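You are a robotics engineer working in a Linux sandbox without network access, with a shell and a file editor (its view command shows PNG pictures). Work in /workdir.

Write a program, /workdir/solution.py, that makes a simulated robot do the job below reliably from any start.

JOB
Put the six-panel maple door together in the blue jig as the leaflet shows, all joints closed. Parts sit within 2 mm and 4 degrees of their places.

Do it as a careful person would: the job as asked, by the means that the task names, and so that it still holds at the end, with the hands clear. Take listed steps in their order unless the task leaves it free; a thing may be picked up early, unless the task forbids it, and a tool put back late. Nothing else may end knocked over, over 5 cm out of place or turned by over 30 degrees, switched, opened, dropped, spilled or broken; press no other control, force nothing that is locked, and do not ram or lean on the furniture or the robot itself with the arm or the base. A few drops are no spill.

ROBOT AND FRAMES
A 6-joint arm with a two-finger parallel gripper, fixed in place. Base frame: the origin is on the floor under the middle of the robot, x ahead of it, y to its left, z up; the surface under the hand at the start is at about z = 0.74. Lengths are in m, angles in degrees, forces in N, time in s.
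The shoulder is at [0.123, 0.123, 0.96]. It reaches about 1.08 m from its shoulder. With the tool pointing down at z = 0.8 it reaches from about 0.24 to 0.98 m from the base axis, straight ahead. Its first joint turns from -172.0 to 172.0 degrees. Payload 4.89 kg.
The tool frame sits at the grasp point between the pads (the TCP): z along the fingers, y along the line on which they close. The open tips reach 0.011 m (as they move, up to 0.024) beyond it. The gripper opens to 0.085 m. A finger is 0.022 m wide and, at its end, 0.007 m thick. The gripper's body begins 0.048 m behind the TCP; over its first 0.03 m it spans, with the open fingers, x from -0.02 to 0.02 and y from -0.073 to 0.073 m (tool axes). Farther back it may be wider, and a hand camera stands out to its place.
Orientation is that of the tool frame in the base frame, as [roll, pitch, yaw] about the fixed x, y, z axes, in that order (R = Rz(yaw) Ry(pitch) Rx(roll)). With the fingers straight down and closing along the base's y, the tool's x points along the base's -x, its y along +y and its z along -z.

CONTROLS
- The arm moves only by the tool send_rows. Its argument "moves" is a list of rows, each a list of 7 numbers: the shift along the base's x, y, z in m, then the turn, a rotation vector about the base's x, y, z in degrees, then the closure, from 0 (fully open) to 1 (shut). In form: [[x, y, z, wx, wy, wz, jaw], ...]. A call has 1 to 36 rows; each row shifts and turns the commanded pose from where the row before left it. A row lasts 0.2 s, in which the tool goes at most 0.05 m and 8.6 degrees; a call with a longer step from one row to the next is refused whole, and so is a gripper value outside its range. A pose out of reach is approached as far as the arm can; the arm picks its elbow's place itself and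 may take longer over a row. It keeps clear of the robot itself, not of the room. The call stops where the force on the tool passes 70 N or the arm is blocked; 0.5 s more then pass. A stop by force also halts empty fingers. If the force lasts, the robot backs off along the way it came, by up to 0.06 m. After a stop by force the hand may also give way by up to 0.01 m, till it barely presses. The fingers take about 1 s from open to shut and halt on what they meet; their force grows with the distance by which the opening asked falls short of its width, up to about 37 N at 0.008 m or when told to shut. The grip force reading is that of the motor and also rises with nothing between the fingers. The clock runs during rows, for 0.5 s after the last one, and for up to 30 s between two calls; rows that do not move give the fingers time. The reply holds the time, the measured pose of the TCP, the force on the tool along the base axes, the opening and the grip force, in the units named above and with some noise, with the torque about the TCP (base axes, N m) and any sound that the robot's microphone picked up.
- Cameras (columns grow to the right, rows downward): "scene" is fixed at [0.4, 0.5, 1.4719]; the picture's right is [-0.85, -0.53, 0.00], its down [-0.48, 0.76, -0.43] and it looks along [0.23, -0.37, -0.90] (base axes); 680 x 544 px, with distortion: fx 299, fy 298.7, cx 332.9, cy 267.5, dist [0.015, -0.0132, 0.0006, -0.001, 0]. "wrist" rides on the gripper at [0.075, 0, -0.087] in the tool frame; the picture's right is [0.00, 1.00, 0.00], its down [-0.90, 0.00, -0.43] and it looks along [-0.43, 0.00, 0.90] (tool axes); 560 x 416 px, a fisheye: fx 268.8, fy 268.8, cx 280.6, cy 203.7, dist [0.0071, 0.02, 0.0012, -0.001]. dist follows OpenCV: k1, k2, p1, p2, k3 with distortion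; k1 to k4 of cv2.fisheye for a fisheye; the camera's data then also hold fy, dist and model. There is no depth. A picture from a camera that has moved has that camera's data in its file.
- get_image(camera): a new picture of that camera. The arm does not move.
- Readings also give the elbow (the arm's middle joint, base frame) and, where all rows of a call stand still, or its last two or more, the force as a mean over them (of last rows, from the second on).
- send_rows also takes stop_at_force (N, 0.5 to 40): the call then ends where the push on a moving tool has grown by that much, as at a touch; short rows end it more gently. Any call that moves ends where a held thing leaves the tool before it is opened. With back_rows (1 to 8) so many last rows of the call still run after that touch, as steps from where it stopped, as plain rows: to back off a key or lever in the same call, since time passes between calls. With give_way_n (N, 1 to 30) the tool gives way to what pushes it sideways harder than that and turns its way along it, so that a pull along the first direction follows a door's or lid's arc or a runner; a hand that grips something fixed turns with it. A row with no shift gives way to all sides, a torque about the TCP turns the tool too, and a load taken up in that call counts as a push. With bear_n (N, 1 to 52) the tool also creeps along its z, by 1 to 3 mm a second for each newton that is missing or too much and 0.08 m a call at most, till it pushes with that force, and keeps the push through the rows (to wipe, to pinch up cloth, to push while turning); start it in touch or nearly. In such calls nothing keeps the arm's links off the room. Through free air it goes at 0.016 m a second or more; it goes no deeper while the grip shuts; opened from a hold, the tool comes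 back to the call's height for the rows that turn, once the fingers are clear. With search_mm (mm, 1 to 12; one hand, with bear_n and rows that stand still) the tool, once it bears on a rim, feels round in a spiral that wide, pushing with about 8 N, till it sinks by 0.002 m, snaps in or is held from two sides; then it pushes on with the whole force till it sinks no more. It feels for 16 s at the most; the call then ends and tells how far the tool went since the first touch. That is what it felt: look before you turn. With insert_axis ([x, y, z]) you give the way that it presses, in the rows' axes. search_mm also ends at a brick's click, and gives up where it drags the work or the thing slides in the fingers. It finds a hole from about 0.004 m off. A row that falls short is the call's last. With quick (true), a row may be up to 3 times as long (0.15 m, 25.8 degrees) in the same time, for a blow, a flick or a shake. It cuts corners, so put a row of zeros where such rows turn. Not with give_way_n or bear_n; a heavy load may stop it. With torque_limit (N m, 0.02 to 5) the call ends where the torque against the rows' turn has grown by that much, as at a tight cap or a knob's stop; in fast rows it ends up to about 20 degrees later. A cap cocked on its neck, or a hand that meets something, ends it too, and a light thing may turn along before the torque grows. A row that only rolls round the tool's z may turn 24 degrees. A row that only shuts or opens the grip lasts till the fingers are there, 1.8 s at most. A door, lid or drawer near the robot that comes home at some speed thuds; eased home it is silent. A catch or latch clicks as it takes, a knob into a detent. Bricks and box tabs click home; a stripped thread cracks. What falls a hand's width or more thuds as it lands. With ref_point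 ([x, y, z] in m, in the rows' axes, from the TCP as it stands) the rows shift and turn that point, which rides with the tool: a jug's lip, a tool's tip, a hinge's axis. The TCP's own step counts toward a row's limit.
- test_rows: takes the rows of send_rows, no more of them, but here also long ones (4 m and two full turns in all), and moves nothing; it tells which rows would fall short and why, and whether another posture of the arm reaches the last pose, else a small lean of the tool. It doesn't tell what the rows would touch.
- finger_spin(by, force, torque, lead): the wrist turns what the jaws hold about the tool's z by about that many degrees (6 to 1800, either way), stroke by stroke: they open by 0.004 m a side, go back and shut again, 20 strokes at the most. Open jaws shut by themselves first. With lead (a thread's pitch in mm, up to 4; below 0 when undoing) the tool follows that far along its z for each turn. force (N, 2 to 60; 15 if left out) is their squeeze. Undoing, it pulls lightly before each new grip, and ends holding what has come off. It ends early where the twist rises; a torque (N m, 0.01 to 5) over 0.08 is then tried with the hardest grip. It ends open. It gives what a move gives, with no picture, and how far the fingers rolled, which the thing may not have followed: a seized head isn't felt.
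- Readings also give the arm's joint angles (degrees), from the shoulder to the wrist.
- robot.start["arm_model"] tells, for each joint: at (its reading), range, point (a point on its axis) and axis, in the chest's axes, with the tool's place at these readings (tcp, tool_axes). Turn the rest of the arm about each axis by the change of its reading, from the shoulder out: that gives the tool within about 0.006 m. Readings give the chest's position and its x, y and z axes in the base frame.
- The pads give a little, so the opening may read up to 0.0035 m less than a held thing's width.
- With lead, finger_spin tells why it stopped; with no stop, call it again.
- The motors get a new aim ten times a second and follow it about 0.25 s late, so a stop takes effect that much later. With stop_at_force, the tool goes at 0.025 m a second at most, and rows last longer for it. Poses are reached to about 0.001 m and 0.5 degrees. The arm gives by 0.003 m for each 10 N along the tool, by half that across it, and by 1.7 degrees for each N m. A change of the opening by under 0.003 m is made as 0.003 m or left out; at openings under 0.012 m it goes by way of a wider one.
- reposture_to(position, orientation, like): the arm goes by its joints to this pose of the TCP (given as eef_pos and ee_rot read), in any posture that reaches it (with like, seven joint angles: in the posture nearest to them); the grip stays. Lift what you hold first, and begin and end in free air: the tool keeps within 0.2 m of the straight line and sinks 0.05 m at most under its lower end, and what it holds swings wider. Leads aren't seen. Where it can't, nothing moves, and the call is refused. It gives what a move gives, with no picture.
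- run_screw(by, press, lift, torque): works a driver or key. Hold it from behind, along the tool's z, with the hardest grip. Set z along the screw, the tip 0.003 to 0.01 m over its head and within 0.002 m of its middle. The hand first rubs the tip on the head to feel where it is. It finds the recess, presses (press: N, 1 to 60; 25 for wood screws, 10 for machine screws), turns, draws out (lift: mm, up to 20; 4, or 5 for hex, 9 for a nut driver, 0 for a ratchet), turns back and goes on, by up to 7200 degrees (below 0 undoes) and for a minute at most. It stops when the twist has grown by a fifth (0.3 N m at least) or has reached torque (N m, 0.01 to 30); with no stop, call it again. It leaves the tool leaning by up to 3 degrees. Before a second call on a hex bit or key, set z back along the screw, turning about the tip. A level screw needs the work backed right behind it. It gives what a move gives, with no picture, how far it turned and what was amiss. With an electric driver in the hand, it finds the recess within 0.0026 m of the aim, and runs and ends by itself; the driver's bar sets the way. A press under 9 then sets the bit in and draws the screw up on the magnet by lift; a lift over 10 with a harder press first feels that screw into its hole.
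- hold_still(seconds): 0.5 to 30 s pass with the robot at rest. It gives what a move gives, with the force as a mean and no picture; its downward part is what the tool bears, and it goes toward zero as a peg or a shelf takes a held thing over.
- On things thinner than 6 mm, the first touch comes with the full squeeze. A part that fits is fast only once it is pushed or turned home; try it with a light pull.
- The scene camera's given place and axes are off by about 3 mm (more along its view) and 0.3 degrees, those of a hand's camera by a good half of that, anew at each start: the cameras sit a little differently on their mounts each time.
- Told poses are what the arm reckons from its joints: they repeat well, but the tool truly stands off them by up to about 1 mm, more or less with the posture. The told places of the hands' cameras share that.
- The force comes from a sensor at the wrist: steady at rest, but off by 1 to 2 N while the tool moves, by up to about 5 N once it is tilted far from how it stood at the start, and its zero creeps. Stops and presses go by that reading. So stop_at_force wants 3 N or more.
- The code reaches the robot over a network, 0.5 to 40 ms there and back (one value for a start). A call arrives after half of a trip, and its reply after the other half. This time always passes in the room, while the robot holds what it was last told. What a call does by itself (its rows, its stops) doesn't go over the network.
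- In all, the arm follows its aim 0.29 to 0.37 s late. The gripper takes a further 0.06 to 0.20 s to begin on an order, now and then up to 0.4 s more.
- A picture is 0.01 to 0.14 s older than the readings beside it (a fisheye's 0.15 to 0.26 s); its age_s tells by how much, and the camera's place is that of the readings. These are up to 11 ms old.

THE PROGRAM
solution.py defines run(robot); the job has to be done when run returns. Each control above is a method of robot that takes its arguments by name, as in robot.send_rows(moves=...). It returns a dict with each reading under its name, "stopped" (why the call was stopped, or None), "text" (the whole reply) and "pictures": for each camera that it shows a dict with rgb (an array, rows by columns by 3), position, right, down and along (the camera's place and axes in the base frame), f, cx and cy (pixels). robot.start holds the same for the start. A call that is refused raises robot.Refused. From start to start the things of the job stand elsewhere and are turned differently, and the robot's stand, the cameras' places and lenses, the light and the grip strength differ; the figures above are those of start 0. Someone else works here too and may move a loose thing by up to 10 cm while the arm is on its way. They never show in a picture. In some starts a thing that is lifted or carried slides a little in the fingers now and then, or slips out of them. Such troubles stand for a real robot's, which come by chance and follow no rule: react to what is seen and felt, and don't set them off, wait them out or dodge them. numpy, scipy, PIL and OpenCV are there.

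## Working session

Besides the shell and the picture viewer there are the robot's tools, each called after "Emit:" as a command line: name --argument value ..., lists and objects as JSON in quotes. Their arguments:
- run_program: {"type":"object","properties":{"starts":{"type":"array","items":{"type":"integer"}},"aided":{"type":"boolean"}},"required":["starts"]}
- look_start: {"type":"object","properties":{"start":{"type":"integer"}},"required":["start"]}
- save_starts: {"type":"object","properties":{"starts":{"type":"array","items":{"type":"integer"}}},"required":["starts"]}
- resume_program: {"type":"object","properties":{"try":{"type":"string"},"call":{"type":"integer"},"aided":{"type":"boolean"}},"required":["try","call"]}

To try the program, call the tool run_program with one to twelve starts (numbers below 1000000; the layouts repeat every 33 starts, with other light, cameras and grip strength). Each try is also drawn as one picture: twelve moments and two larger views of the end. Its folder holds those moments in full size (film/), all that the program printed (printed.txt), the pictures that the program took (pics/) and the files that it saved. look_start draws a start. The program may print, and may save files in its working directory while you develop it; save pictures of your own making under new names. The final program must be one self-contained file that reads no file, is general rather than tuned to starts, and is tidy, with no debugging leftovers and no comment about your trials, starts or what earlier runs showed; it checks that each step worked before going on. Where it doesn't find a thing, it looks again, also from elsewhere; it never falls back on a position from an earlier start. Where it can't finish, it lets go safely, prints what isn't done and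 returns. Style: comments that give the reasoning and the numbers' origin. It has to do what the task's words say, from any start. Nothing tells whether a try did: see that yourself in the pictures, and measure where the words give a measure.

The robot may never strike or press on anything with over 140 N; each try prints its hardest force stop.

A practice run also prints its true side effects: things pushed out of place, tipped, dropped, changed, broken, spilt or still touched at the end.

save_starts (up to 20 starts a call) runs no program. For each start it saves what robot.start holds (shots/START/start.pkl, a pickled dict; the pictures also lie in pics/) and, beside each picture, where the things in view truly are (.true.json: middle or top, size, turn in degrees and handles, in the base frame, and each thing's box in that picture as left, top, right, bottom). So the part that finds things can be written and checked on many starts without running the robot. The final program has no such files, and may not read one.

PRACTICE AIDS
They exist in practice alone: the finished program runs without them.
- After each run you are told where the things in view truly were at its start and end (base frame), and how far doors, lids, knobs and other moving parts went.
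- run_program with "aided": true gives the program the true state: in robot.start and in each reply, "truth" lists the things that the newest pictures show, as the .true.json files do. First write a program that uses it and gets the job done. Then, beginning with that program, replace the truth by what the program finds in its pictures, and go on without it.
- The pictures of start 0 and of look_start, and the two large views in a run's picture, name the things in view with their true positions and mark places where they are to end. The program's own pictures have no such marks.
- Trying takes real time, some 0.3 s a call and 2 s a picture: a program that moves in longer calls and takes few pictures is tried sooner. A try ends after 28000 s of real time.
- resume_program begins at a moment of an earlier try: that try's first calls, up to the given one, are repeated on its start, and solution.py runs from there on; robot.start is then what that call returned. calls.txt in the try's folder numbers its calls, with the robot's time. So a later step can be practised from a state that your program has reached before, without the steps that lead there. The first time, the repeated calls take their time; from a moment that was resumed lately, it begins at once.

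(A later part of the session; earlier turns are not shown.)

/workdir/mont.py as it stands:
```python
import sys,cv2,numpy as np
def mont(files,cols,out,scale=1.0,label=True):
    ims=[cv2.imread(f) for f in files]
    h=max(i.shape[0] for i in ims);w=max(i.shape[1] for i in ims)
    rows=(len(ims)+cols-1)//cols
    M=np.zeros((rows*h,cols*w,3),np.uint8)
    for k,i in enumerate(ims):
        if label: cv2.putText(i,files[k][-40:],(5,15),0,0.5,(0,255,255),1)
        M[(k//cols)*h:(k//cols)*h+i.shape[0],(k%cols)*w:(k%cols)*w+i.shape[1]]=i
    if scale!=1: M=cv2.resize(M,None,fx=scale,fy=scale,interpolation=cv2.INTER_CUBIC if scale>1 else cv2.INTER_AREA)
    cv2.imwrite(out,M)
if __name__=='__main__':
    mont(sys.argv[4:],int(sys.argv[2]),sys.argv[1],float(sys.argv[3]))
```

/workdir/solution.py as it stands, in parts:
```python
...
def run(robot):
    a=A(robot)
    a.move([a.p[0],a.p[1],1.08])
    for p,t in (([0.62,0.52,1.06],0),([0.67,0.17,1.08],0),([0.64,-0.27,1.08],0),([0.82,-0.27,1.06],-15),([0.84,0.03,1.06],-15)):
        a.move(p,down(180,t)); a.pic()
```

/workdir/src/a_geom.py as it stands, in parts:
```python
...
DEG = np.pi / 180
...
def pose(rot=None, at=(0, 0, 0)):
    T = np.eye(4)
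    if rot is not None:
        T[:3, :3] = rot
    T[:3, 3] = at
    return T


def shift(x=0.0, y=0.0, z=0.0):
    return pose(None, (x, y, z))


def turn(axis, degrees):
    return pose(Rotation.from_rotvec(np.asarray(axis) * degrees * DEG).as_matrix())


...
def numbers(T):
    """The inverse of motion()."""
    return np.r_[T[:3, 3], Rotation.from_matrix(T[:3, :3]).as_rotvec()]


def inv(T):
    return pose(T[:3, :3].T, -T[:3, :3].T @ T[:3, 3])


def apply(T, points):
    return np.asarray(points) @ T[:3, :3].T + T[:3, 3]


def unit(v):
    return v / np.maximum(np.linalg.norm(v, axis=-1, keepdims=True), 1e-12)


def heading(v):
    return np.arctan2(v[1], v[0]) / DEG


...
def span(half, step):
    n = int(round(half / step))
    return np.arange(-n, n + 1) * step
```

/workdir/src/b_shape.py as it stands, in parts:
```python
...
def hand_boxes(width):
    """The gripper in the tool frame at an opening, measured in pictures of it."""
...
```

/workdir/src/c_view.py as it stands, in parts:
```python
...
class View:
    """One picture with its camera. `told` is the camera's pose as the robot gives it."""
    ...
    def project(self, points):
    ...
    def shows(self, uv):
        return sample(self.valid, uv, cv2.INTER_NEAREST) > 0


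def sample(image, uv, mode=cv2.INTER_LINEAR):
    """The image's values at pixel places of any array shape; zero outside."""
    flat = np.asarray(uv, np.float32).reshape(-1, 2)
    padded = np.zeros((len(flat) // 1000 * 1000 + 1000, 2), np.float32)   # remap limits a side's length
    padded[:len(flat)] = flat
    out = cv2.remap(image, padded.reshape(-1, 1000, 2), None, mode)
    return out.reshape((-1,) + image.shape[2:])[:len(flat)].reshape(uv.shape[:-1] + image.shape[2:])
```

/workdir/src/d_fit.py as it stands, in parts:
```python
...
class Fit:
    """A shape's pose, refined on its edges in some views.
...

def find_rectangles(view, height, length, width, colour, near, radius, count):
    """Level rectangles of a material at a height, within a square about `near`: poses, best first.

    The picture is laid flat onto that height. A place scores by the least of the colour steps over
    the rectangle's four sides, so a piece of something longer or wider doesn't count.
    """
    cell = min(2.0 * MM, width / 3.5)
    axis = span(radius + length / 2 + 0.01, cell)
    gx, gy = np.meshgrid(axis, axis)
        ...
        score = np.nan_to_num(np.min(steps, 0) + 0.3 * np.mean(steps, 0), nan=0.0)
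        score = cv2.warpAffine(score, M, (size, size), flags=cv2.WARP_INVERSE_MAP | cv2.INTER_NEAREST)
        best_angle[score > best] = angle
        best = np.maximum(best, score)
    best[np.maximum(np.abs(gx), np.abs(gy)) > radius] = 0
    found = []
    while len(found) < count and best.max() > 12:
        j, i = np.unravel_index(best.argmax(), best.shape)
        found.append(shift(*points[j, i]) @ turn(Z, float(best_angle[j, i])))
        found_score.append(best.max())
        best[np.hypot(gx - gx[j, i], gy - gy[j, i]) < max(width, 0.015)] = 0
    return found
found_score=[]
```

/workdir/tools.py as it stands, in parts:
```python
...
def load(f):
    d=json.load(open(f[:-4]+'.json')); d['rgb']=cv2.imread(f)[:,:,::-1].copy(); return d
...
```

```bash
cd /workdir; cat meas.py | head -80; cat runs/009_start0/calls.txt | head -20; python3 - <<'E'
import pickle,numpy as np,glob
from scipy.spatial.transform import Rotation as R
for s in (0,1,2,3,7,11):
    d=pickle.load(open(f'/workdir/shots/{s}/start.pkl','rb'))
    p=d['pictures']['wrist']
    Rt=R.from_euler('xyz',d['ee_rot'],degrees=True).as_matrix()
    print(s,d['eef_pos'],d['ee_rot'],np.round(Rt.T@(np.array(p['position'])-d['eef_pos']),4),np.round(Rt.T@p['along'],4),p['right'],d['chest position'],p['f'],p['rgb'].shape,d['pictures']['scene']['position'])
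print(d['text'])
E
```

```text
# offline bundle adjustment for dimensions
import sys,glob
exec(''.join(open(f'src/{n}.py').read() for n in ('a_geom','b_shape','c_view')))
from tools import load
from scipy.optimize import least_squares
def mk(name,d):
    if name=='jig':
        b=[(-d['pl'],d['pl'],-d['pw'],d['pw'],0,d['pt'])]+both(*both((d['c0'],d['c1'],d['s'],d['co'],d['pt'],d['ch']),axis=1),(d['e0'],d['e1'],-d['ew'],d['ew'],d['pt'],d['eh']),axis=0)
    if name=='stile':
        L,t,h,g=d['L'],d['t'],d['h'],d['g']
        b=both((-L,L,g,t,0,h),axis=1)+both((d['m3'],L,-g,g,0,h),(d['m1'],d['m2'],-g,g,0,d['gd']),axis=0)+[(-d['m0'],d['m0'],-g,g,0,d['gd']),(-L,L,-g,g,0,20)]
    if name=='rail':
        w,t,s,g=d['rw'],d['rt'],d['rs'],d['rg']
        b=both((-s,s,-w,w,g,t),axis=2)+[(-s,s,-d['rc'],d['rc'],-g,g)]+both((s,d['rl'],-d['tw'],d['tw'],-d['tt'],d['tt']),axis=0)
        b=np.array(b);b[:,4:]+=9.5
    if name=='muntin':
        b=both((-d['ml'],d['ml'],d['mg'],d['mt'],0,d['mh']),axis=1)+[(-d['ml'],d['ml'],-d['mg'],d['mg'],10,d['mw'])]+both((d['ml'],d['mL'],-d['mtt'],d['mtt'],10.5,d['mw']-0.01),axis=0)
    if name=='panel':
        b=[(-d['aL'],d['aL'],-d['at'],d['at'],8,d['ah'])]
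    return Shape(name,b,None)
D=dict(pl=272,pw=45,pt=10,c0=155,c1=225,s=9.8,co=29,ch=35,e0=241,e1=262,ew=20,eh=35.2,
 L=240,t=9.5,h=45,g=3.2,m3=230.3,m2=204.5,m1=85.5,m0=59.5,gd=35,
 rw=22.5,rt=9.5,rs=84,rg=3.2,rc=12.5,rl=104,tw=12.4,tt=3.0,
 ml=49.8,mg=3.2,mt=9.5,mh=30,mw=20,mL=59.5,mtt=3.0,aL=59.5,at=3,ah=91.5)
parts=[('jig',[0.7395,0.1495,90]),('stile',[0.65,0.19,93]),('rail',[0.626,0.596,92]),('rail',[0.702,0.578,90]),('muntin',[0.589,-0.344,2]),('muntin',[0.761,-0.356,37]),('panel',[0.533,-0.215,90]),('panel',[0.573,-0.215,90]),('panel',[0.613,-0.215,90])]
F=['runs/003_start0/pics/%03d_wrist.png'%n for n in (17,20,23,25,28,30,32,35,40,43)]+[f for f in sorted(glob.glob('runs/004_start0/pics/*wrist.png'))[1:]]
V=[View(load(f)) for f in F]
mask=np.median([v.rgb.mean(2) for v in V],0)
hand=(np.percentile([v.rgb[...,0] for v in V],80,axis=0)<62)
hand=cv2.dilate(cv2.morphologyEx(hand.astype(np.uint8),cv2.MORPH_CLOSE,np.ones((25,25))),np.ones((25,25)))
for v in V: v.valid[hand>0]=0
keys=list(D); x0=np.r_[np.zeros(6),[D[k] for k in keys],np.zeros(3*len(parts)),np.zeros(6*len(V)),0,0]
def unpack(x):
    m=motion(np.r_[x[:3]*MM,x[3:6]*DEG]); d=dict(zip(keys,x[6:6+len(keys)])); o=6+len(keys)
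    Ts=[shift(p[0]+x[o+3*i]*MM,p[1]+x[o+3*i+1]*MM,0.74+x[-1]*MM)@turn(Z,p[2]+x[o+3*i+2]) for i,(n,p) in enumerate(parts)]; o+=3*len(parts)
    for i,v in enumerate(V): v.T=v.told@m@motion(np.r_[x[o+6*i:o+6*i+3]*MM,x[o+6*i+3:o+6*i+6]*DEG])
    return d,Ts
x=x0.copy()
for it,rad in enumerate((5,4,3,2,1.5,1.5)):
    d,Ts=unpack(x); S={n:mk(n,d) for n in set(p[0] for p in parts)}
    obs=[]
    for vi,v in enumerate(V):
        for pi,(n,_) in enumerate(parts):
            s=S[n];T=Ts[pi];R=T[:3,:3];P=apply(T,s.points); e=unit(v.eye-P)
            n1,n2=s.n1@R.T,s.n2@R.T
            top=(n1[:,2]>.9)|(n2[:,2]>.9); side=np.where(n1[:,2:]>.9,n2,n1)
            uv=v.project(P); ok=top&v.shows(uv)&(np.linalg.norm(v.eye-P,axis=1)<0.22)&(e[:,2]>0.45)
            cs=(side*e).sum(1); ok&=(cs<-0.01)|(cs>0.25)
            for (m,_),U in zip(parts,Ts):
                if ok.any(): ok[ok]=~S[m].hides(U,v.eye,P[ok])
            if ok.sum()<5: continue
            I=np.where(ok)[0];P=P[I];uv=uv[I]
            t=unit(v.project(P+1e-4*s.along[I]@R.T)-uv); nn=np.c_[-t[:,1],t[:,0]]
            nn*=np.sign(((v.project(P+1e-4*side[I])-uv)*nn).sum(1))[:,None]
            ss=np.arange(-rad-1,rad+1.01,0.25)
            q=uv[:,None,None]+ss[None,:,None,None]*nn[:,None,None]+np.array([-1,0,1])[None,None,:,None]*t[:,None,None]
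            pr=sample(v.smooth,q,cv2.INTER_CUBIC).mean(2)
            pr=pr@(np.array([-.3,.3,1.]) if n=='jig' else np.array([.4,.5,.1]))
            g=pr[:,:-4]-pr[:,4:]; sc=ss[2:-2]
            k=np.argmax(g,1); good=(k>1)&(k<g.shape[1]-2)&(g.max(1)>5); k=np.clip(k,2,g.shape[1]-3); r=np.arange(len(k))
            a,b,c=g[r,k-2],g[r,k],g[r,k+2]; off=sc[k]+0.5*0.5*(a-c)/np.minimum(a-2*b+c,-1e-6)
            ed=s.edge[I]; E=np.array([s.edges[j][0] for j in ed]); fr=np.linalg.norm(s.points[I]/MM-E[:,0],axis=1)/np.linalg.norm(E[:,1]-E[:,0],axis=1)
            obs.append((vi,pi,ed[good],fr[good],(uv+off[:,None]*nn)[good],nn[good]))
    cache={}
    def edges(n,d):
        key=(n,tuple(d[k] for k in DEP[n]))
        if key not in cache: cache[key]=np.array([e[0] for e in mk(n,d).edges])*MM
        return cache[key]
    DEP={'jig':keys[:12],'stile':keys[12:21],'rail':keys[21:29],'muntin':keys[29:36],'panel':keys[36:]}
    def res(x,raw=False):
        d,Ts=unpack(x); out=[]
        for vi,pi,ed,fr,uv,nn in obs:
            E=edges(parts[pi][0],d)[ed]; P=apply(Ts[pi],E[:,0]+fr[:,None]*(E[:,1]-E[:,0]))
            out.append(((V[vi].project(P)-uv)*nn).sum(1)+x[-2])
        if raw: return out
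        o=6+len(keys)+3*len(parts)
        return np.r_[np.concatenate(out)/0.3/2,x[:3]/2,x[3:6]/.2,(x[6:6+len(keys)]-x0[6:6+len(keys)])/np.array([0.02 if k in('L','t','h','rw','rt','mt','mh') else 3 for k in keys]),(x[o:-2].reshape(-1,6)/[.15,.15,.15,.02,.02,.02]).ravel(),x[-1]/1,x[-2]/.2]
    for j in range(2):
        r=res(x); J=np.stack([(res(x+1e-3*e)-r)/1e-3 for e in np.eye(len(x))],1)
        nobs=sum(len(o[2]) for o in obs); w=np.ones(len(r)); w[:nobs]=1/(1+(r[:nobs]/(0.3*rad))**2)
1 1.8 s send_rows
2 6.3 s send_rows
3 6.3 s get_image
4 9.4 s send_rows
5 9.4 s get_image
6 13.1 s send_rows
7 13.1 s get_image
8 15.5 s send_rows
9 15.5 s get_image
10 18.4 s send_rows
11 18.4 s get_image
0 [0.5339, -0.0941, 1.028] [-180.0, 0.0, 180.0] [ 0.0754  0.0002 -0.0872] [-4.301e-01 -8.000e-04  9.028e-01] [-0.e+00  1.e+00 -9.e-04] [-0.0001, 0.0001, 0.96] 268.8 (416, 560, 3) [0.4    0.5    1.4719]
1 [0.5715, -0.1481, 1.0386] [-179.5, -0.1, 179.9] [ 0.0754 -0.0003 -0.0873] [-4.295e-01  4.000e-04  9.031e-01] [ 0.002   1.     -0.0083] [-0.0, 0.0001, 0.96] 268.8 (416, 560, 3) [ 0.22   -0.65    1.3119]
2 [0.5594, 0.0308, 1.0631] [-180.0, 0.0, -180.0] [ 0.0754  0.0002 -0.0869] [-0.4294  0.0011  0.9031] [-1.0e-04  1.0e+00  1.2e-03] [0.0, -0.0001, 0.9597] 268.8 (416, 560, 3) [ 0.22   -0.5     1.4719]
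3 [0.4248, 0.2724, 1.0312] [-180.0, 0.0, -180.0] [ 0.0749 -0.0002 -0.0871] [-0.4308 -0.0012  0.9025] [ 1.0e-04  1.0e+00 -1.3e-03] [-0.0, 0.0002, 0.96] 268.8 (416, 560, 3) [ 0.22   -0.65    1.4719]
7 [0.4877, 0.3237, 1.0812] [-180.0, 0.0, -180.0] [ 0.075   0.0001 -0.087 ] [-0.4295  0.0012  0.903 ] [6.0e-04 1.0e+00 1.6e-03] [0.0, 0.0, 0.9599] 268.8 (416, 560, 3) [ 0.4    -0.65    1.4719]
11 [0.3651, 0.3994, 1.0484] [180.0, 0.0, -180.0] [ 0.0746 -0.0004 -0.0869] [-4.295e-01  6.000e-04  9.031e-01] [5.e-04 1.e+00 1.e-03] [0.0001, -0.0001, 0.9598] 268.8 (416, 560, 3) [0.4    0.5    1.4718]
clock: 0.0
eef_pos: [0.3651, 0.3994, 1.0484]
ee_rot: [180.0, 0.0, -180.0]
ft_force: [0.0, 0.0, 0.0]
torque: [0.0, 0.0, 0.0]
gripper_width: 0.0853
finger_force: 0.0
joint angles: [37.2, 0.6, 0.0, 103.4, 104.0, 90.0, 37.1]
elbow: [0.0591, 0.0079, 1.385]
chest position: [0.0001, -0.0001, 0.9598]
chest axes: [[1.0, -0.0002, 0.0], [0.0002, 1.0, 0.0], [0.0, 0.0, 1.0]]
```

```bash
cd /workdir; python3 mont.py view/m0.png 3 0.9 $(for s in 1 2 4 5 14 19; do ls runs/009_start$s/pics/*wrist.png | sed -n 2p; done); python3 mont.py view/m1.png 3 0.8 $(for s in 1 2 4 5 14 19; do ls runs/009_start$s/pics/000_scene.png; done); grep -l leaflet shots/*/pics/*.true.json | head -20; python3 - <<'E'
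import json,glob
for f in sorted(glob.glob('/workdir/shots/*/pics/*.true.json')):
    for t in json.load(open(f))['things']:
        if not any(k in t['name'] for k in ('rail','stile','panel','muntin')): print(f.split('/')[3],{k:v for k,v in t.items() if k!='box'})
E
```

```text
(no output)
```

View /workdir/view/m0.png

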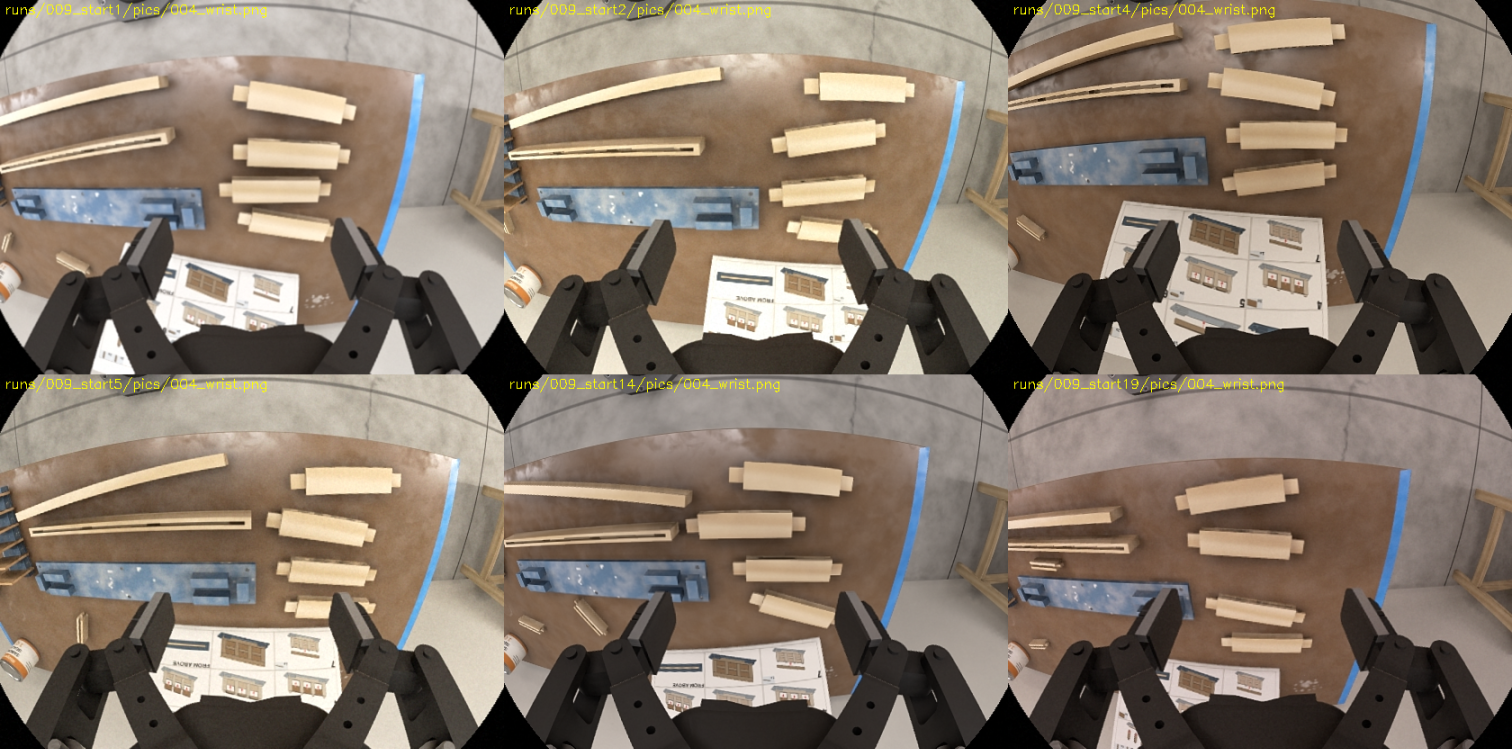

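View /workdir/view/m1.png

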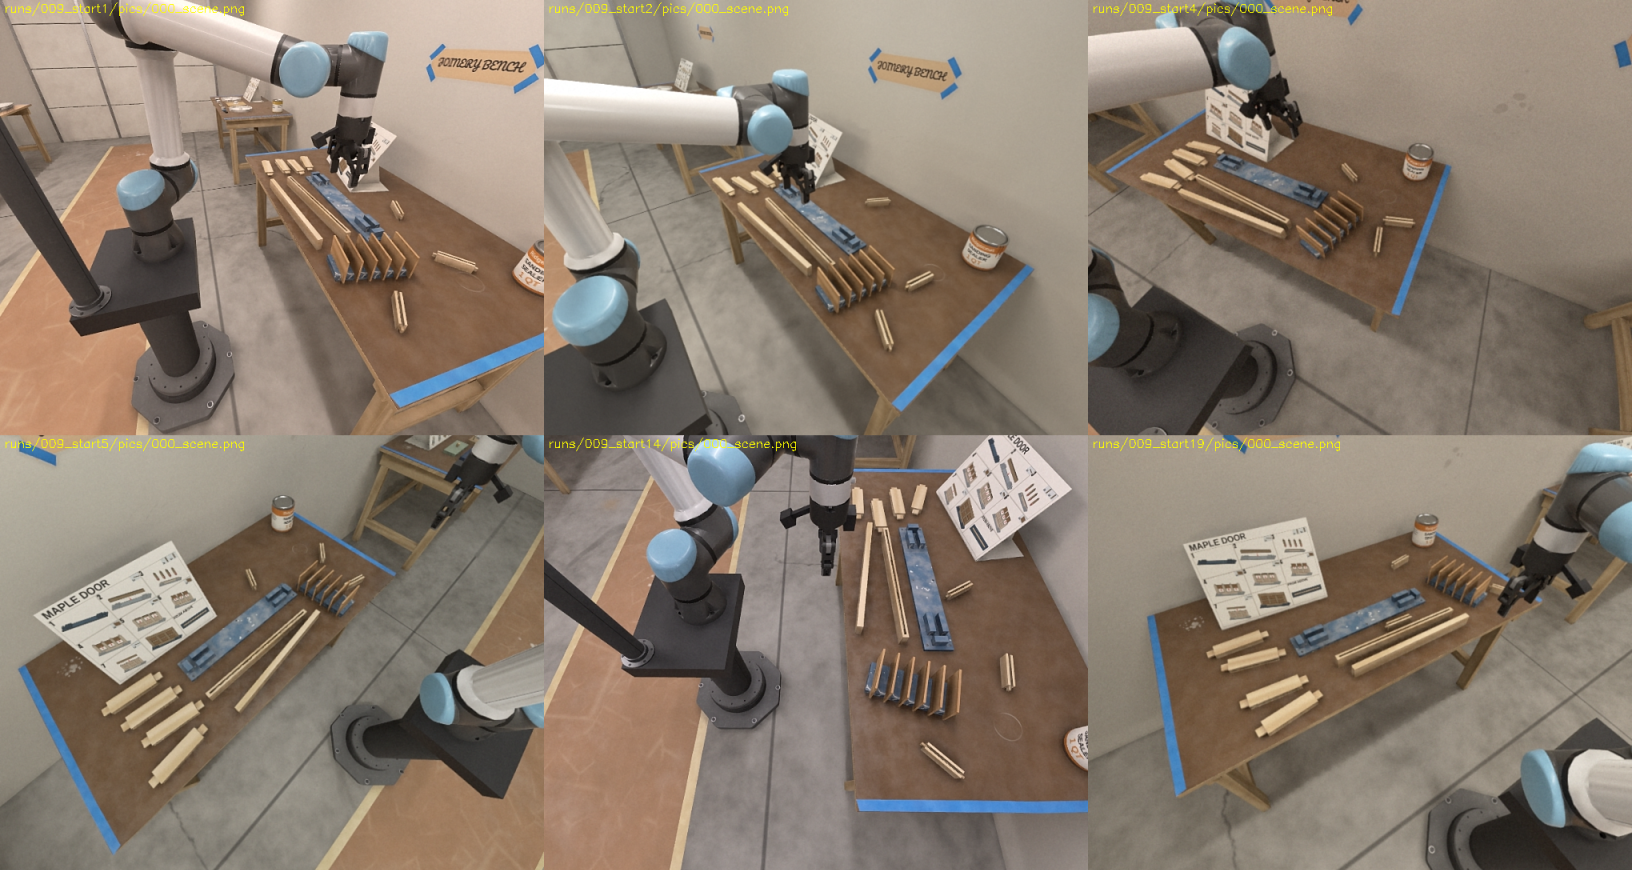

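```bash
cd /workdir; cat >> src/a_geom.py <<'E'


def between(A, B, share):
    """The pose a share of the way from A to B: a straight shift and an even turn."""
    step = Rotation.from_matrix(B[:3, :3] @ A[:3, :3].T).as_rotvec()
    return pose(Rotation.from_rotvec(step * share).as_matrix() @ A[:3, :3],
                A[:3, 3] + share * (B[:3, 3] - A[:3, 3]))


def apart(A, B):
    """The distance (m) and the angle (degrees) between two poses."""
    v = numbers(inv(A) @ B)
    return np.linalg.norm(v[:3]), np.linalg.norm(v[3:]) / DEG


def pointing_down(yaw, tilt=0.0):
    """The hand with its camera toward `yaw`; `tilt` swings the fingers toward the camera's side."""
    return turn(Z, yaw) @ turn(Y, -tilt) @ turn(X, 180)


def blocks(boxes, T):
    """Boxes ((low, high) on each axis) standing at T, as rows of centre, half sizes and axes."""
    boxes = np.asarray(boxes, float).reshape(-1, 3, 2)
    return np.c_[apply(T, boxes.mean(2)), np.ptp(boxes, axis=2) / 2, np.tile(T[:3, :3].T.ravel(), (len(boxes), 1))]


def clearance(a, b, enough=0.05):
    """The least gap between two sets of blocks, by their separating axes; below zero if they cut."""
    reach = np.linalg.norm(a[:, 3:6], axis=1)[:, None] + enough
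    local = np.einsum("bij,abj->abi", b[:, 6:].reshape(-1, 3, 3), a[:, None, :3] - b[:, :3])
    i, j = np.nonzero(np.linalg.norm(np.maximum(np.abs(local) - b[:, 3:6], 0), axis=2) < reach)
    if not len(i):
        return enough
    a, b = a[i], b[j]
    A, B = a[:, 6:].reshape(-1, 3, 3), b[:, 6:].reshape(-1, 3, 3)
    axes = np.concatenate([A, B, unit(np.cross(A[:, :, None], B[:, None]).reshape(-1, 9, 3) + 1e-9)], 1)
    gap = (np.abs(axes @ (a[:, :3] - b[:, :3])[..., None])
           - np.abs(axes @ A.transpose(0, 2, 1)) @ a[:, 3:6, None]
           - np.abs(axes @ B.transpose(0, 2, 1)) @ b[:, 3:6, None])
    return min(enough, gap.max(1).min())
E
cat > src/e_arm.py <<'E'


# ---------------------------------------------------------------- the arm

OPEN = 0.0853
# The wrist camera in the tool frame, as the robot's description gives it.
CAMERA = pose(np.array([[0, 1, 0], [-0.9028, 0, -0.43], [-0.43, 0, 0.9028]]).T, (0.075, 0, -0.087))


class Trouble(Exception):
    """A step did not work; the text says why."""


class Arm:
    """The robot's moves and readings, with a model of its joints to plan them."""

    def __init__(self, robot):
        self.robot = robot
        start, model = robot.start, robot.start["arm_model"]
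        chest = shift(*start["chest position"])
        self.joints = [i for i, axis in enumerate(model["axis"]) if any(axis)]
        self.axes = unit(np.array(model["axis"])[self.joints])
        self.points = apply(chest, np.array(model["point"])[self.joints])
        self.home = np.array(model["at"])[self.joints] * DEG
        self.limits = np.array(model["range"])[self.joints] * DEG
        self.home_tool = chest @ pose(Rotation.from_matrix(np.array(model["tool_axes"]).T).as_matrix(), model["tcp"])
        self.cross = np.cross(np.eye(3), self.axes[:, None])
        self.jaw = 0.0
        self.read(start)

    def read(self, reply):
        self.T = pose(Rotation.from_euler("xyz", reply["ee_rot"], degrees=True).as_matrix(), reply["eef_pos"])
        self.q = np.array(reply["joint angles"])[self.joints] * DEG
        self.force = np.array(reply.get("mean force") or reply["ft_force"])
        self.torque = np.array(reply["torque"])
        self.width, self.stopped, self.reply = reply["gripper_width"], reply["stopped"], reply

    def chain(self, q):
        """The tool's pose, and each joint's point and axis, at the joint angles q."""
        angle = (q - self.home)[:, None, None]
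        turns = np.eye(3) + np.sin(angle) * self.cross + (1 - np.cos(angle)) * self.cross @ self.cross
        R, t, points, axes = np.eye(3), np.zeros(3), [], []
        for step, point, axis in zip(turns, self.points, self.axes):
            points.append(R @ point + t)
            axes.append(R @ axis)
            R = R @ step
            t = points[-1] - R @ point
        return pose(R, t) @ self.home_tool, np.array(points), np.array(axes)

    def solve(self, T):
        """Joint angles for a tool pose in the arm's present kind of posture, or None."""
        q = self.home.copy()
        q[0] += (heading(T[:3, 3] - self.points[0]) - heading(self.home_tool[:3, 3] - self.points[0])) * DEG
        x = self.chain(q)[0][:3, :3].T @ T[:3, :3]
        q[5] += np.arctan2(x[1, 0] - x[0, 1], x[0, 0] + x[1, 1])
        for _ in range(25):
            tool, points, axes = self.chain(q)
            error = np.r_[T[:3, 3] - tool[:3, 3], Rotation.from_matrix(T[:3, :3] @ tool[:3, :3].T).as_rotvec()]
            if np.abs(error).max() < 2e-5:
                q[5] = (q[5] + np.pi) % (2 * np.pi) - np.pi
                # Stay off the stops, off the straight elbow and off the wrist's dead point.
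                inside = (np.abs(q - self.limits.mean(1)) < np.ptp(self.limits, axis=1) / 2 - 4 * DEG).all()
                return q if inside and q[2] > 14 * DEG and np.sin(q[4]) > 0.25 else None
            J = np.c_[np.cross(axes, tool[:3, 3] - points), axes].T
            step = np.linalg.solve(J.T @ J + 1e-5 * np.eye(6), J.T @ error)
            q += step * min(1, 0.4 / np.abs(step).max())
            q[2] = max(q[2], 5 * DEG)
        return None

    def links(self, q):
        """Blocks round the forearm and the wrist's three housings, which are 80 mm thick."""
        tool, points, axes = self.chain(q)
        wrist = tool[:3, 3] - 0.242 * tool[:3, 2]       # where the last two axes meet
        rows = []
        for a, b, across, past in ((points[2], points[3], axes[3], 0.045), (points[3], points[4], axes[4], 0.05),
                                   (points[4], wrist, axes[3], 0.055), (wrist, wrist + 0.03 * tool[:3, 2], axes[4], 0.05)):
            along = unit(b - a)
            across = unit(np.cross(along, across))
            rows.append(np.r_[(a + b) / 2, np.linalg.norm(b - a) / 2 + past, 0.044, 0.044,
                              along, across, np.cross(along, across)])
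        return np.array(rows)

    def send(self, poses, start=None, still=0, **options):
        """One row to each pose, counted from `start` (else from where the tool is). False if stopped."""
        rows, last = [], self.T if start is None else start
        for T in [*poses, *[poses[-1] if len(poses) else last] * still]:
            twist = Rotation.from_matrix(T[:3, :3] @ last[:3, :3].T).as_rotvec(degrees=True)
            rows.append([float(v) for v in (*(T[:3, 3] - last[:3, 3]), *twist, self.jaw)])
            last = T
        for first in range(0, len(rows), 36):
            self.read(self.robot.send_rows(moves=rows[first:first + 36], **options))
            if self.stopped:
                return False
        return True

    def line(self, goal, step=0.03, start=None, **options):
        """Goes straight to a pose with at most `step` in a row."""
        origin = self.T if start is None else start
        way, angle = apart(origin, goal)
        count = int(max(way / step, angle / min(6.0, step * 400))) + 1
        return self.send([between(origin, goal, (i + 1) / count) for i in range(count)], origin, **options)

    def swing(self, angles):
        """Tool poses along straight lines in joint space, easing in and out of each."""
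        poses = []
        for a, b in zip(angles, angles[1:]):
            rough = [self.chain(a + (b - a) * s)[0] for s in np.linspace(0, 1, 5)]
            way, angle = np.max([apart(A, B) for A, B in zip(rough, rough[1:])], 0) * 4
            # The easing's peak speed is 1.3 times the mean; rows may go 50 mm and 8.6 degrees.
            count = int(1.3 * max(way / 0.046, angle / 8.0)) + 1
            s = np.arange(1, count + 1) / count
            poses += [a + (b - a) * t for t in s - 0.3 * np.sin(2 * np.pi * s) / (2 * np.pi)]
        return poses

    def grip(self, opening):
        self.jaw = float(np.clip(1 - opening / OPEN, 0, 1))
        self.send([], still=1)
E
cat > build.py <<'E'
import sys,glob
parts=sorted(glob.glob('/workdir/src/[a-y]_*.py'))
src=''.join(open(p).read() for p in parts)
if len(sys.argv)>1:
    src+='\n\n'+open('/workdir/dev/common.py').read()+'\n\n'+open(f'/workdir/dev/{sys.argv[1]}.py').read()
compile(src,'solution','exec')
open('/workdir/solution.py','w').write(src); print(len(src.splitlines()),'lines')
E
mkdir -p dev; cat > lib.py <<'E'
import glob,sys,json,os,time,pickle
exec(''.join(open(p).read() for p in sorted(glob.glob('/workdir/src/[a-y]_*.py'))))
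from tools import load
np.set_printoptions(precision=3,suppress=True,linewidth=160)
class Fake:
    def __init__(s,n=0): s.start=pickle.load(open(f'/workdir/shots/{n}/start.pkl','rb'))
E
cat > t_arm.py <<'E'
from lib import *
a=Arm(Fake())
print(a.solve(a.T)/DEG, a.q/DEG)
t=time.time()
for p,yaw,tilt in (((0.62,0.52,1.06),180,0),((0.84,0.03,1.06),180,-15),((0.85,0.69,0.76),90,45),((0.85,0.69,0.76),90,30),((0.85,0.69,0.76),90,20),((0.58,0.70,0.76),-90,10),((0.58,0.70,0.76),-90,20),((0.69,0.1,0.88),180,-60),((0.69,0.1,0.88),180,-80),((0.79,0.395,1.06),90,0),((0.79,0.395,1.06),90,15),((0.79,0.395,1.06),-90,15),((1.07,0.14,0.77),180,-30)):
    q=a.solve(shift(*p)@pointing_down(yaw,tilt)); print(p,yaw,tilt,None if q is None else np.round(q/DEG))
print(time.time()-t)
print(a.links(a.q)[:,:6]); print(a.chain(a.q)[1])
E
python3 t_arm.py
```

```text
[-27.345  -1.41  108.444 107.028  90.    -27.341] [-27.3  -1.4 108.5 107.1  90.  -27.3]
(0.62, 0.52, 1.06) 180 0 [33. 38. 51. 89. 90. 33.]
(0.84, 0.03, 1.06) 180 -15 [ -8.  31.  67. 113.  88.  -8.]
(0.85, 0.69, 0.76) 90 45 None
(0.85, 0.69, 0.76) 90 30 None
(0.85, 0.69, 0.76) 90 20 None
(0.58, 0.7, 0.76) -90 10 [ 46.  75.  24.  92.  97. -43.]
(0.58, 0.7, 0.76) -90 20 None
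(0.69, 0.1, 0.88) 180 -60 [ -5.  38. 127. 225.  86.  -2.]
(0.69, 0.1, 0.88) 180 -80 [ -5.  53. 123. 256.  85.  -1.]
(0.79, 0.395, 1.06) 90 0 [ 19.  52.  26.  78.  90. 109.]
(0.79, 0.395, 1.06) 90 15 [ 15.  45.  41.  90.  76. 105.]
(0.79, 0.395, 1.06) -90 15 None
(1.07, 0.14, 0.77) 180 -30 [  0.  82.  21. 133.  90.   0.]
0.02502131462097168
[[ 0.22  -0.075  1.327  0.241  0.044  0.044]
 [ 0.416 -0.104  1.27   0.114  0.044  0.044]
 [ 0.49  -0.071  1.27   0.105  0.044  0.044]
 [ 0.534 -0.094  1.255  0.065  0.044  0.044]]
[[ 0.06   0.     0.96 ]
 [ 0.123  0.123  0.96 ]
 [ 0.054  0.011  1.385]
 [ 0.387 -0.161  1.27 ]
 [ 0.445 -0.048  1.27 ]
 [ 0.534 -0.094  1.17 ]]
```

```bash
cd /workdir; cat > t_reach.py <<'E'
from lib import *
a=Arm(Fake())
for s in range(20):
    f=f'/workdir/shots/{s}/pics/000_scene.true.json'
    if not os.path.exists(f): continue
    R=[t for t in json.load(open(f))['things'] if 'rail' in t['name']]
    out=[]
    for t,d in ((R[0],-90),(R[2],90),(R[3],90)):
        o=[]
        for tilt in (10,20,30,40,50):
            for off in range(0,90,10):
                T=shift(*t['centre'])@turn(Z,t['yaw']+d)@shift(-off*MM,0,0.012)@pointing_down(0,tilt)
                if a.solve(T) is not None and a.solve(shift(0,0,0.04)@T) is not None: o.append(f'{off:2d}'); break
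            else: o.append(' -')
        out.append(f"{t['centre'][:2]} {t['yaw']:3.0f} "+' '.join(o))
    print(s,' | '.join(out))
E
python3 t_reach.py
```

```text
0 [0.508, 0.56]   3  0  0  0  0  0 | [0.702, 0.578]   0  0  0  0  0  0 | [0.774, 0.563]  -2  0  0  0  0  0
1 [0.585, 0.594]  -8  0  0  0  -  - | [0.745, 0.565]   0  0  0  0  0  0 | [0.826, 0.596] -12 30  0  0  0  0
2 [0.556, 0.701]   4  0  -  -  -  - | [0.75, 0.648]   5 10  0  0  0  0 | [0.847, 0.685]  -9  -  - 60 30 20
3 [0.585, 0.704] -11  -  -  -  -  - | [0.742, 0.687]  -4 30  0  0  0  0 | [0.838, 0.656]  14  -  -  -  -  -
4 [0.475, 0.552]   7  0  0  0  0  0 | [0.641, 0.567]   1  0  0  0  0  0 | [0.72, 0.556]   8  0  0  0  0  0
5 [0.584, 0.685]   5  0  -  -  -  - | [0.762, 0.669]  -5 30  0  0  0  0 | [0.85, 0.69]  -5  -  - 80 50 40
6 [0.474, 0.512]   2  0  0  0  0  0 | [0.641, 0.507]   2  0  0  0  0  0 | [0.723, 0.546] -10  0  0  0  0  0
7 [0.517, 0.641]  -6  0  0  0  -  - | [0.709, 0.602]  -4  0  0  0  0  0 | [0.79, 0.654]   3 70 30  0  0  0
10 [0.525, 0.628]  -7  0  0  0  -  - | [0.685, 0.692]  -3  0  0  0  0  0 | [0.765, 0.708]   1  - 50 10  0  0
11 [0.565, 0.62]   2  0  0  0  -  - | [0.745, 0.6]   1  0  0  0  0  0 | [0.823, 0.601]  -2 50 10  0  0  0
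12 [0.536, 0.601]   3  0  0  0  0  - | [0.709, 0.601] -12  0  0  0  0  0 | [0.815, 0.638] -12 60 20  0  0  0
14 [0.592, 0.58]  -3  0  0  0  -  - | [0.76, 0.582]  -1  0  0  0  0  0 | [0.858, 0.609] -19 70 30  0  0  0
15 [0.534, 0.607]   4  0  0  0  0  - | [0.697, 0.623]   0  0  0  0  0  0 | [0.775, 0.627]  -8 10  0  0  0  0
16 [0.559, 0.597]   4  0  0  0  0  - | [0.738, 0.569]  -2  0  0  0  0  0 | [0.842, 0.575]   9  - 50 10  0  0
18 [0.509, 0.594]  -5  0  0  0  0  - | [0.694, 0.548]   2  0  0  0  0  0 | [0.758, 0.574]   0  0  0  0  0  0
```

```bash
cd /workdir; python3 - <<'E'
import re
p='src/e_arm.py'; s=open(p).read()
old=s[s.index("    def swing(self"):s.index("    def grip(self")]
new='''    def swing(self, stations):
        """Joint angles row by row along straight lines in joint space, easing in and out of each."""
        rows = []
        for a, b in zip(stations, stations[1:]):
            rough = [self.chain(a + (b - a) * s)[0] for s in np.linspace(0, 1, 5)]
            way, angle = np.max([apart(A, B) for A, B in zip(rough, rough[1:])], 0) * 4
            # The easing's peak speed is 1.5 times the mean; a row may go 50 mm and 8.6 degrees.
            count = int(1.5 * max(way / 0.046, angle / 8.0)) + 1
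            rows += [a + (b - a) * s * s * (3 - 2 * s) for s in np.arange(1, count + 1) / count]
        return rows

'''
open(p,'w').write(s.replace(old,new))
p='src/d_fit.py'; s=open(p).read()
s=s.replace("        found_score.append(best.max())\n","").replace("found_score=[]\n","").replace("found_score=[]","")
s=s.replace("found.append(shift(*points[j, i]) @ turn(Z, float(best_angle[j, i])))","found.append((best[j, i], shift(*points[j, i]) @ turn(Z, float(best_angle[j, i]))))")
open(p,'w').write(s)
E
cat > t_prof.py <<'E'
from lib import *
import cProfile
v=View(load(sorted(glob.glob('runs/009_start1/pics/*wrist.png'))[2]))
def f():
    for h,L,W in ((0.045,0.48,0.019),(0.019,0.16,0.045),(0.03,0.099,0.019),(0.0914,0.1186,0.0057)):
        t=time.time(); find_rectangles(v,0.74+h,L,W,WOOD,v.eye[:2]+[0.1,0],0.3,4); print(time.time()-t)
cProfile.run('f()',sort='tottime')
E
python3 t_prof.py | head -22
```

```text
2.613940954208374
0.4277369976043701
0.22697687149047852
0.5969200134277344
         20956 function calls in 3.866 seconds

   Ordered by: internal time

   ncalls  tottime  percall  cumtime  percall filename:lineno(function)
     3920    2.275    0.001    2.275    0.001 {warpAffine}
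        4    0.562    0.141    3.863    0.966 <string>:379(find_rectangles)
      560    0.429    0.001    0.429    0.001 {blur}
      578    0.244    0.000    0.244    0.000 {method 'reduce' of 'numpy.ufunc' objects}
      280    0.090    0.000    0.136    0.000 _type_check_impl.py:373(nan_to_num)
      308    0.059    0.000    0.059    0.000 {built-in method numpy.asanyarray}
        4    0.050    0.012    0.050    0.012 <string>:234(project)
      280    0.048    0.000    0.166    0.001 _methods.py:117(_mean)
      280    0.020    0.000    0.020    0.000 _ufunclike_impl.py:70(isposinf)
      280    0.013    0.000    0.013    0.000 _ufunclike_impl.py:140(isneginf)
     3360    0.011    0.000    1.820    0.001 <string>:398(moved)
        4    0.008    0.002    0.008    0.002 shape_base.py:380(stack)
      296    0.007    0.000    0.007    0.000 {built-in method numpy.array}
```

```bash
cd /workdir; python3 - <<'E'
p='src/d_fit.py'; s=open(p).read()
s=s[:s.index("def find_rectangles")]+'''def find_rectangles(view, height, length, width, colour, near, radius, least):
    """Level rectangles of a material at a height, within `radius` of `near`: (score, pose), best first.

    The picture is laid flat onto that height. A place scores by the least of the colour steps over
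    the rectangle's sides, so a piece of something longer or wider doesn't count.
    """
    cell = min(2.0 * MM, width / 4)
    axis = span(np.hypot(radius + length / 2, width / 2) + 0.01, cell)
    gx, gy = np.meshgrid(axis, axis)
    points = np.stack([gx + near[0], gy + near[1], np.full_like(gx, height)], -1)
    uv = view.project(points)
    seen = (view.shows(uv) & (unit(view.eye - points)[..., 2] > 0.45)).astype(np.float32)
    flat = np.dstack([sample(view.smooth @ colour, uv) * seen, seen])
    # In the turned picture half the length is a whole number of cells, and so is half the width.
    a, b = 2 * int(np.clip(round(length / 0.01), 8, 32)), int(round(width / 2 / cell))
    step = np.array([length / 2 / a, width / 2 / b])
    inner = (radius / step).astype(int)
    middle = inner + [a + 2, b + 2]
    hits = []
    for angle in np.linspace(0, 180, int(length / cell * 0.6) + 1, endpoint=False):
        M = turn(Z, angle)[:2, :2] * step / cell
        level = cv2.warpAffine(flat, np.c_[M, len(axis) // 2 - M @ middle], tuple(2 * middle + 1),
                               flags=cv2.WARP_INVERSE_MAP | cv2.INTER_LINEAR)
        steps = []
        for box, sides in (((int(a * 0.8) | 1, 1), [(x * a // 2, y * b, 0, 2 * y) for x in (-1, 1) for y in (-1, 1)]),
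                           ((1, int(b * 1.4) | 1), [(x * a, 0, 2 * x, 0) for x in (-1, 1)])):
            mean = cv2.blur(level, box)
            mean = np.where(mean[..., 1] > 0.5, mean[..., 0] / np.maximum(mean[..., 1], 0.5), np.float32("nan"))
            for x, y, dx, dy in sides:
                inside, outside = (mean[b + 2 + y + k * dy:, a + 2 + x + k * dx:][:2 * inner[1] + 1, :2 * inner[0] + 1]
                                   for k in (-1, 1))
                steps.append(inside - outside)
        score = np.fmax(np.min(steps, 0) + 0.05 * sum(steps), 0)
        for j, i in zip(*np.nonzero((score > least) & (score == cv2.dilate(score, np.ones((5, 9)))))):
            at = (np.array([i, j]) - inner) * step
            hits.append((float(score[j, i]), shift(near[0], near[1], height) @ turn(Z, angle) @ shift(*at)))
    found = []
    for score, T in sorted(hits, key=lambda hit: -hit[0]):
        if all(np.linalg.norm(T[:3, 3] - other[:3, 3]) > max(width, 0.015) for _, other in found):
            found.append((score, T))
    return found
'''
open(p,'w').write(s)
E
sed -i 's/0.3,4)/0.3,15)/' t_prof.py; python3 t_prof.py | head -12
cat > t_find.py <<'E'
from lib import *
def mask(view,width):
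    m=np.zeros(view.valid.shape,np.uint8)
    T=view.told@inv(CAMERA)
    for b in hand_boxes(width)[:7]:
        b=np.array(b).reshape(3,2)*MM
        P=np.array(list(itertools.product(*[np.linspace(*r,4) for r in b])))
        cv2.fillConvexPoly(m,cv2.convexHull(view.project(apply(T,P)).astype(np.int32)),1)
    view.valid[cv2.dilate(m,np.ones((13,13)))>0]=0
KINDS=[(STILE,0.045,0.48,0.019,np.eye(4),4),(MIDDLE_RAIL,0.019,0.16,0.045,turn(Z,90)@turn(X,90),6),(MUNTIN,0.03,0.099,0.019,np.eye(4),5),(PANEL,0.0914,0.1186,0.0057,np.eye(4),8),(JIG,0.012,0.55,0.09,np.eye(4),2)]
if __name__=='__main__':
  for s in sys.argv[1:]:
    f=f'shots/{s}/pics/000_scene.true.json'
    TR=json.load(open(f))['things'] if os.path.exists(f) else []
    for k,f in enumerate(sorted(glob.glob(f'runs/009_start{s}/pics/*wrist.png'))[1:]):
        v=View(load(f)); mask(v,0.085); t0=time.time()
        for sh,h,L,W,rest,n in KINDS:
            out=[]
            for sc,T in find_rectangles(v,0.74+h,L,W,sh.colour,v.eye[:2]+[0.1,0],0.3,15)[:n]:
                T=T@rest; T[2,3]=0.74+h-(abs(rest[2,:3])@sh.half if sh is not JIG else h)
                pr=np.r_[np.where(abs(rest[2,:3])>.5,1.5,6)*MM,np.where(abs(rest[2,:3])>.5,3,0.05)*DEG]
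                fits=[Fit([v],sh,T@F,pr,reach=3) for F in ([np.eye(4),turn(X,180)] if sh is STILE else [np.eye(4)])]
                ft=max(fits,key=lambda f:f.support)
                d=min([np.linalg.norm(ft.T[:3,3]-t['centre']) for t in TR if sh.name.split()[-1] in t['name']],default=9)
                out.append(f"{'*' if d<0.006 else ''}{sc:.0f}/{'|'.join('%.2f'%f.support for f in fits)}"+(f"({ft.T[0,3]:.3f},{ft.T[1,3]:.3f},{heading(ft.T[:3,0]):.1f})" if sh is JIG else ''))
            if out: print(s,k,sh.name,' '.join(out))
        print('   t',round(time.time()-t0,1))
E
python3 t_find.py 0 1
```

```text
0.35855960845947266
0.1171884536743164
0.0812067985534668
0.19152450561523438
         31178 function calls in 0.749 seconds

   Ordered by: internal time

   ncalls  tottime  percall  cumtime  percall filename:lineno(function)
        4    0.206    0.052    0.746    0.187 <string>:379(find_rectangles)
      274    0.177    0.001    0.177    0.001 {warpAffine}
      548    0.146    0.000    0.146    0.000 {blur}
0 0 stile 16/0.23|0.33
0 0 middle rail *39/0.87 *38/0.97 *37/0.70 *37/1.00
0 0 muntin 18/0.27 17/0.15 17/0.15 17/0.16 17/0.11
0 0 panel 18/0.33 18/1.00 18/0.97 18/1.00 18/1.00 18/1.00 16/1.00 16/0.38
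   t 1.2
0 1 stile *62/1.00|1.00 *58/0.20|0.50 16/0.33|0.50
0 1 muntin 24/0.19 16/0.13 16/0.17 16/0.18 16/0.15
0 1 panel 29/0.97 21/0.83 21/0.34 20/0.97 20/0.29 19/0.33 19/0.33 19/1.00
0 1 jig 60/0.92(0.739,0.147,90.1)
   t 1.2
0 2 muntin *37/0.99 29/0.50 21/0.31 19/0.23 18/0.18
0 2 panel *66/1.00 *64/1.00 *63/1.00 *55/0.98 *55/1.00 *51/0.98 26/0.98 20/0.38
0 2 jig 16/0.17(0.738,0.014,90.1)
   t 1.1
0 3 middle rail 15/0.16
0 3 muntin *31/0.82 *29/0.80
0 3 panel *82/1.00 30/0.71 17/0.66
   t 1.0
0 4 muntin *31/0.82
0 4 panel 19/0.66 16/0.86 16/0.78
   t 1.0
1 0 middle rail *42/0.80 *40/0.69 *35/1.00 16/0.08
1 0 muntin 22/0.27 20/0.32 19/0.00 18/0.08 18/0.10
1 0 panel 24/0.29 22/0.34 20/0.28 20/0.38 19/1.00 18/0.38 18/0.33 17/0.31
1 0 jig 17/0.25(0.789,0.262,90.2)
   t 1.0
1 1 stile *61/0.33|1.00 *36/0.64|0.99 22/0.33|0.58
1 1 muntin 22/0.17 19/0.32 18/0.12 18/0.23 17/0.20
1 1 panel 24/0.34 24/0.26 23/0.26 23/0.28 23/0.29 23/1.00 23/0.31 22/0.26
1 1 jig 85/0.97(0.789,0.145,90.1) 16/0.09(0.789,0.275,90.3)
   t 1.1
1 2 middle rail 16/0.21 16/0.18
1 2 muntin *31/0.90 22/0.23 21/0.09 19/0.35 19/0.24
1 2 panel *78/1.00 *77/1.00 *68/1.00 *63/1.00 *50/1.00 *47/1.00 33/0.36 22/1.00
   t 1.0
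1 3 muntin 27/0.32 17/0.27 16/0.05
1 3 panel *85/1.00 *77/1.00 25/0.84 21/0.86 15/0.84
   t 1.0
1 4 muntin 36/0.47 17/0.17
1 4 panel 35/0.52 22/0.28 *19/0.93 19/0.34
1 4 jig 79/0.02(0.791,0.157,89.8) 17/0.13(0.790,0.024,89.8)
   t 1.0Exception ignored on flushing sys.stdout:
BrokenPipeError: [Errno 32] Broken pipe
```

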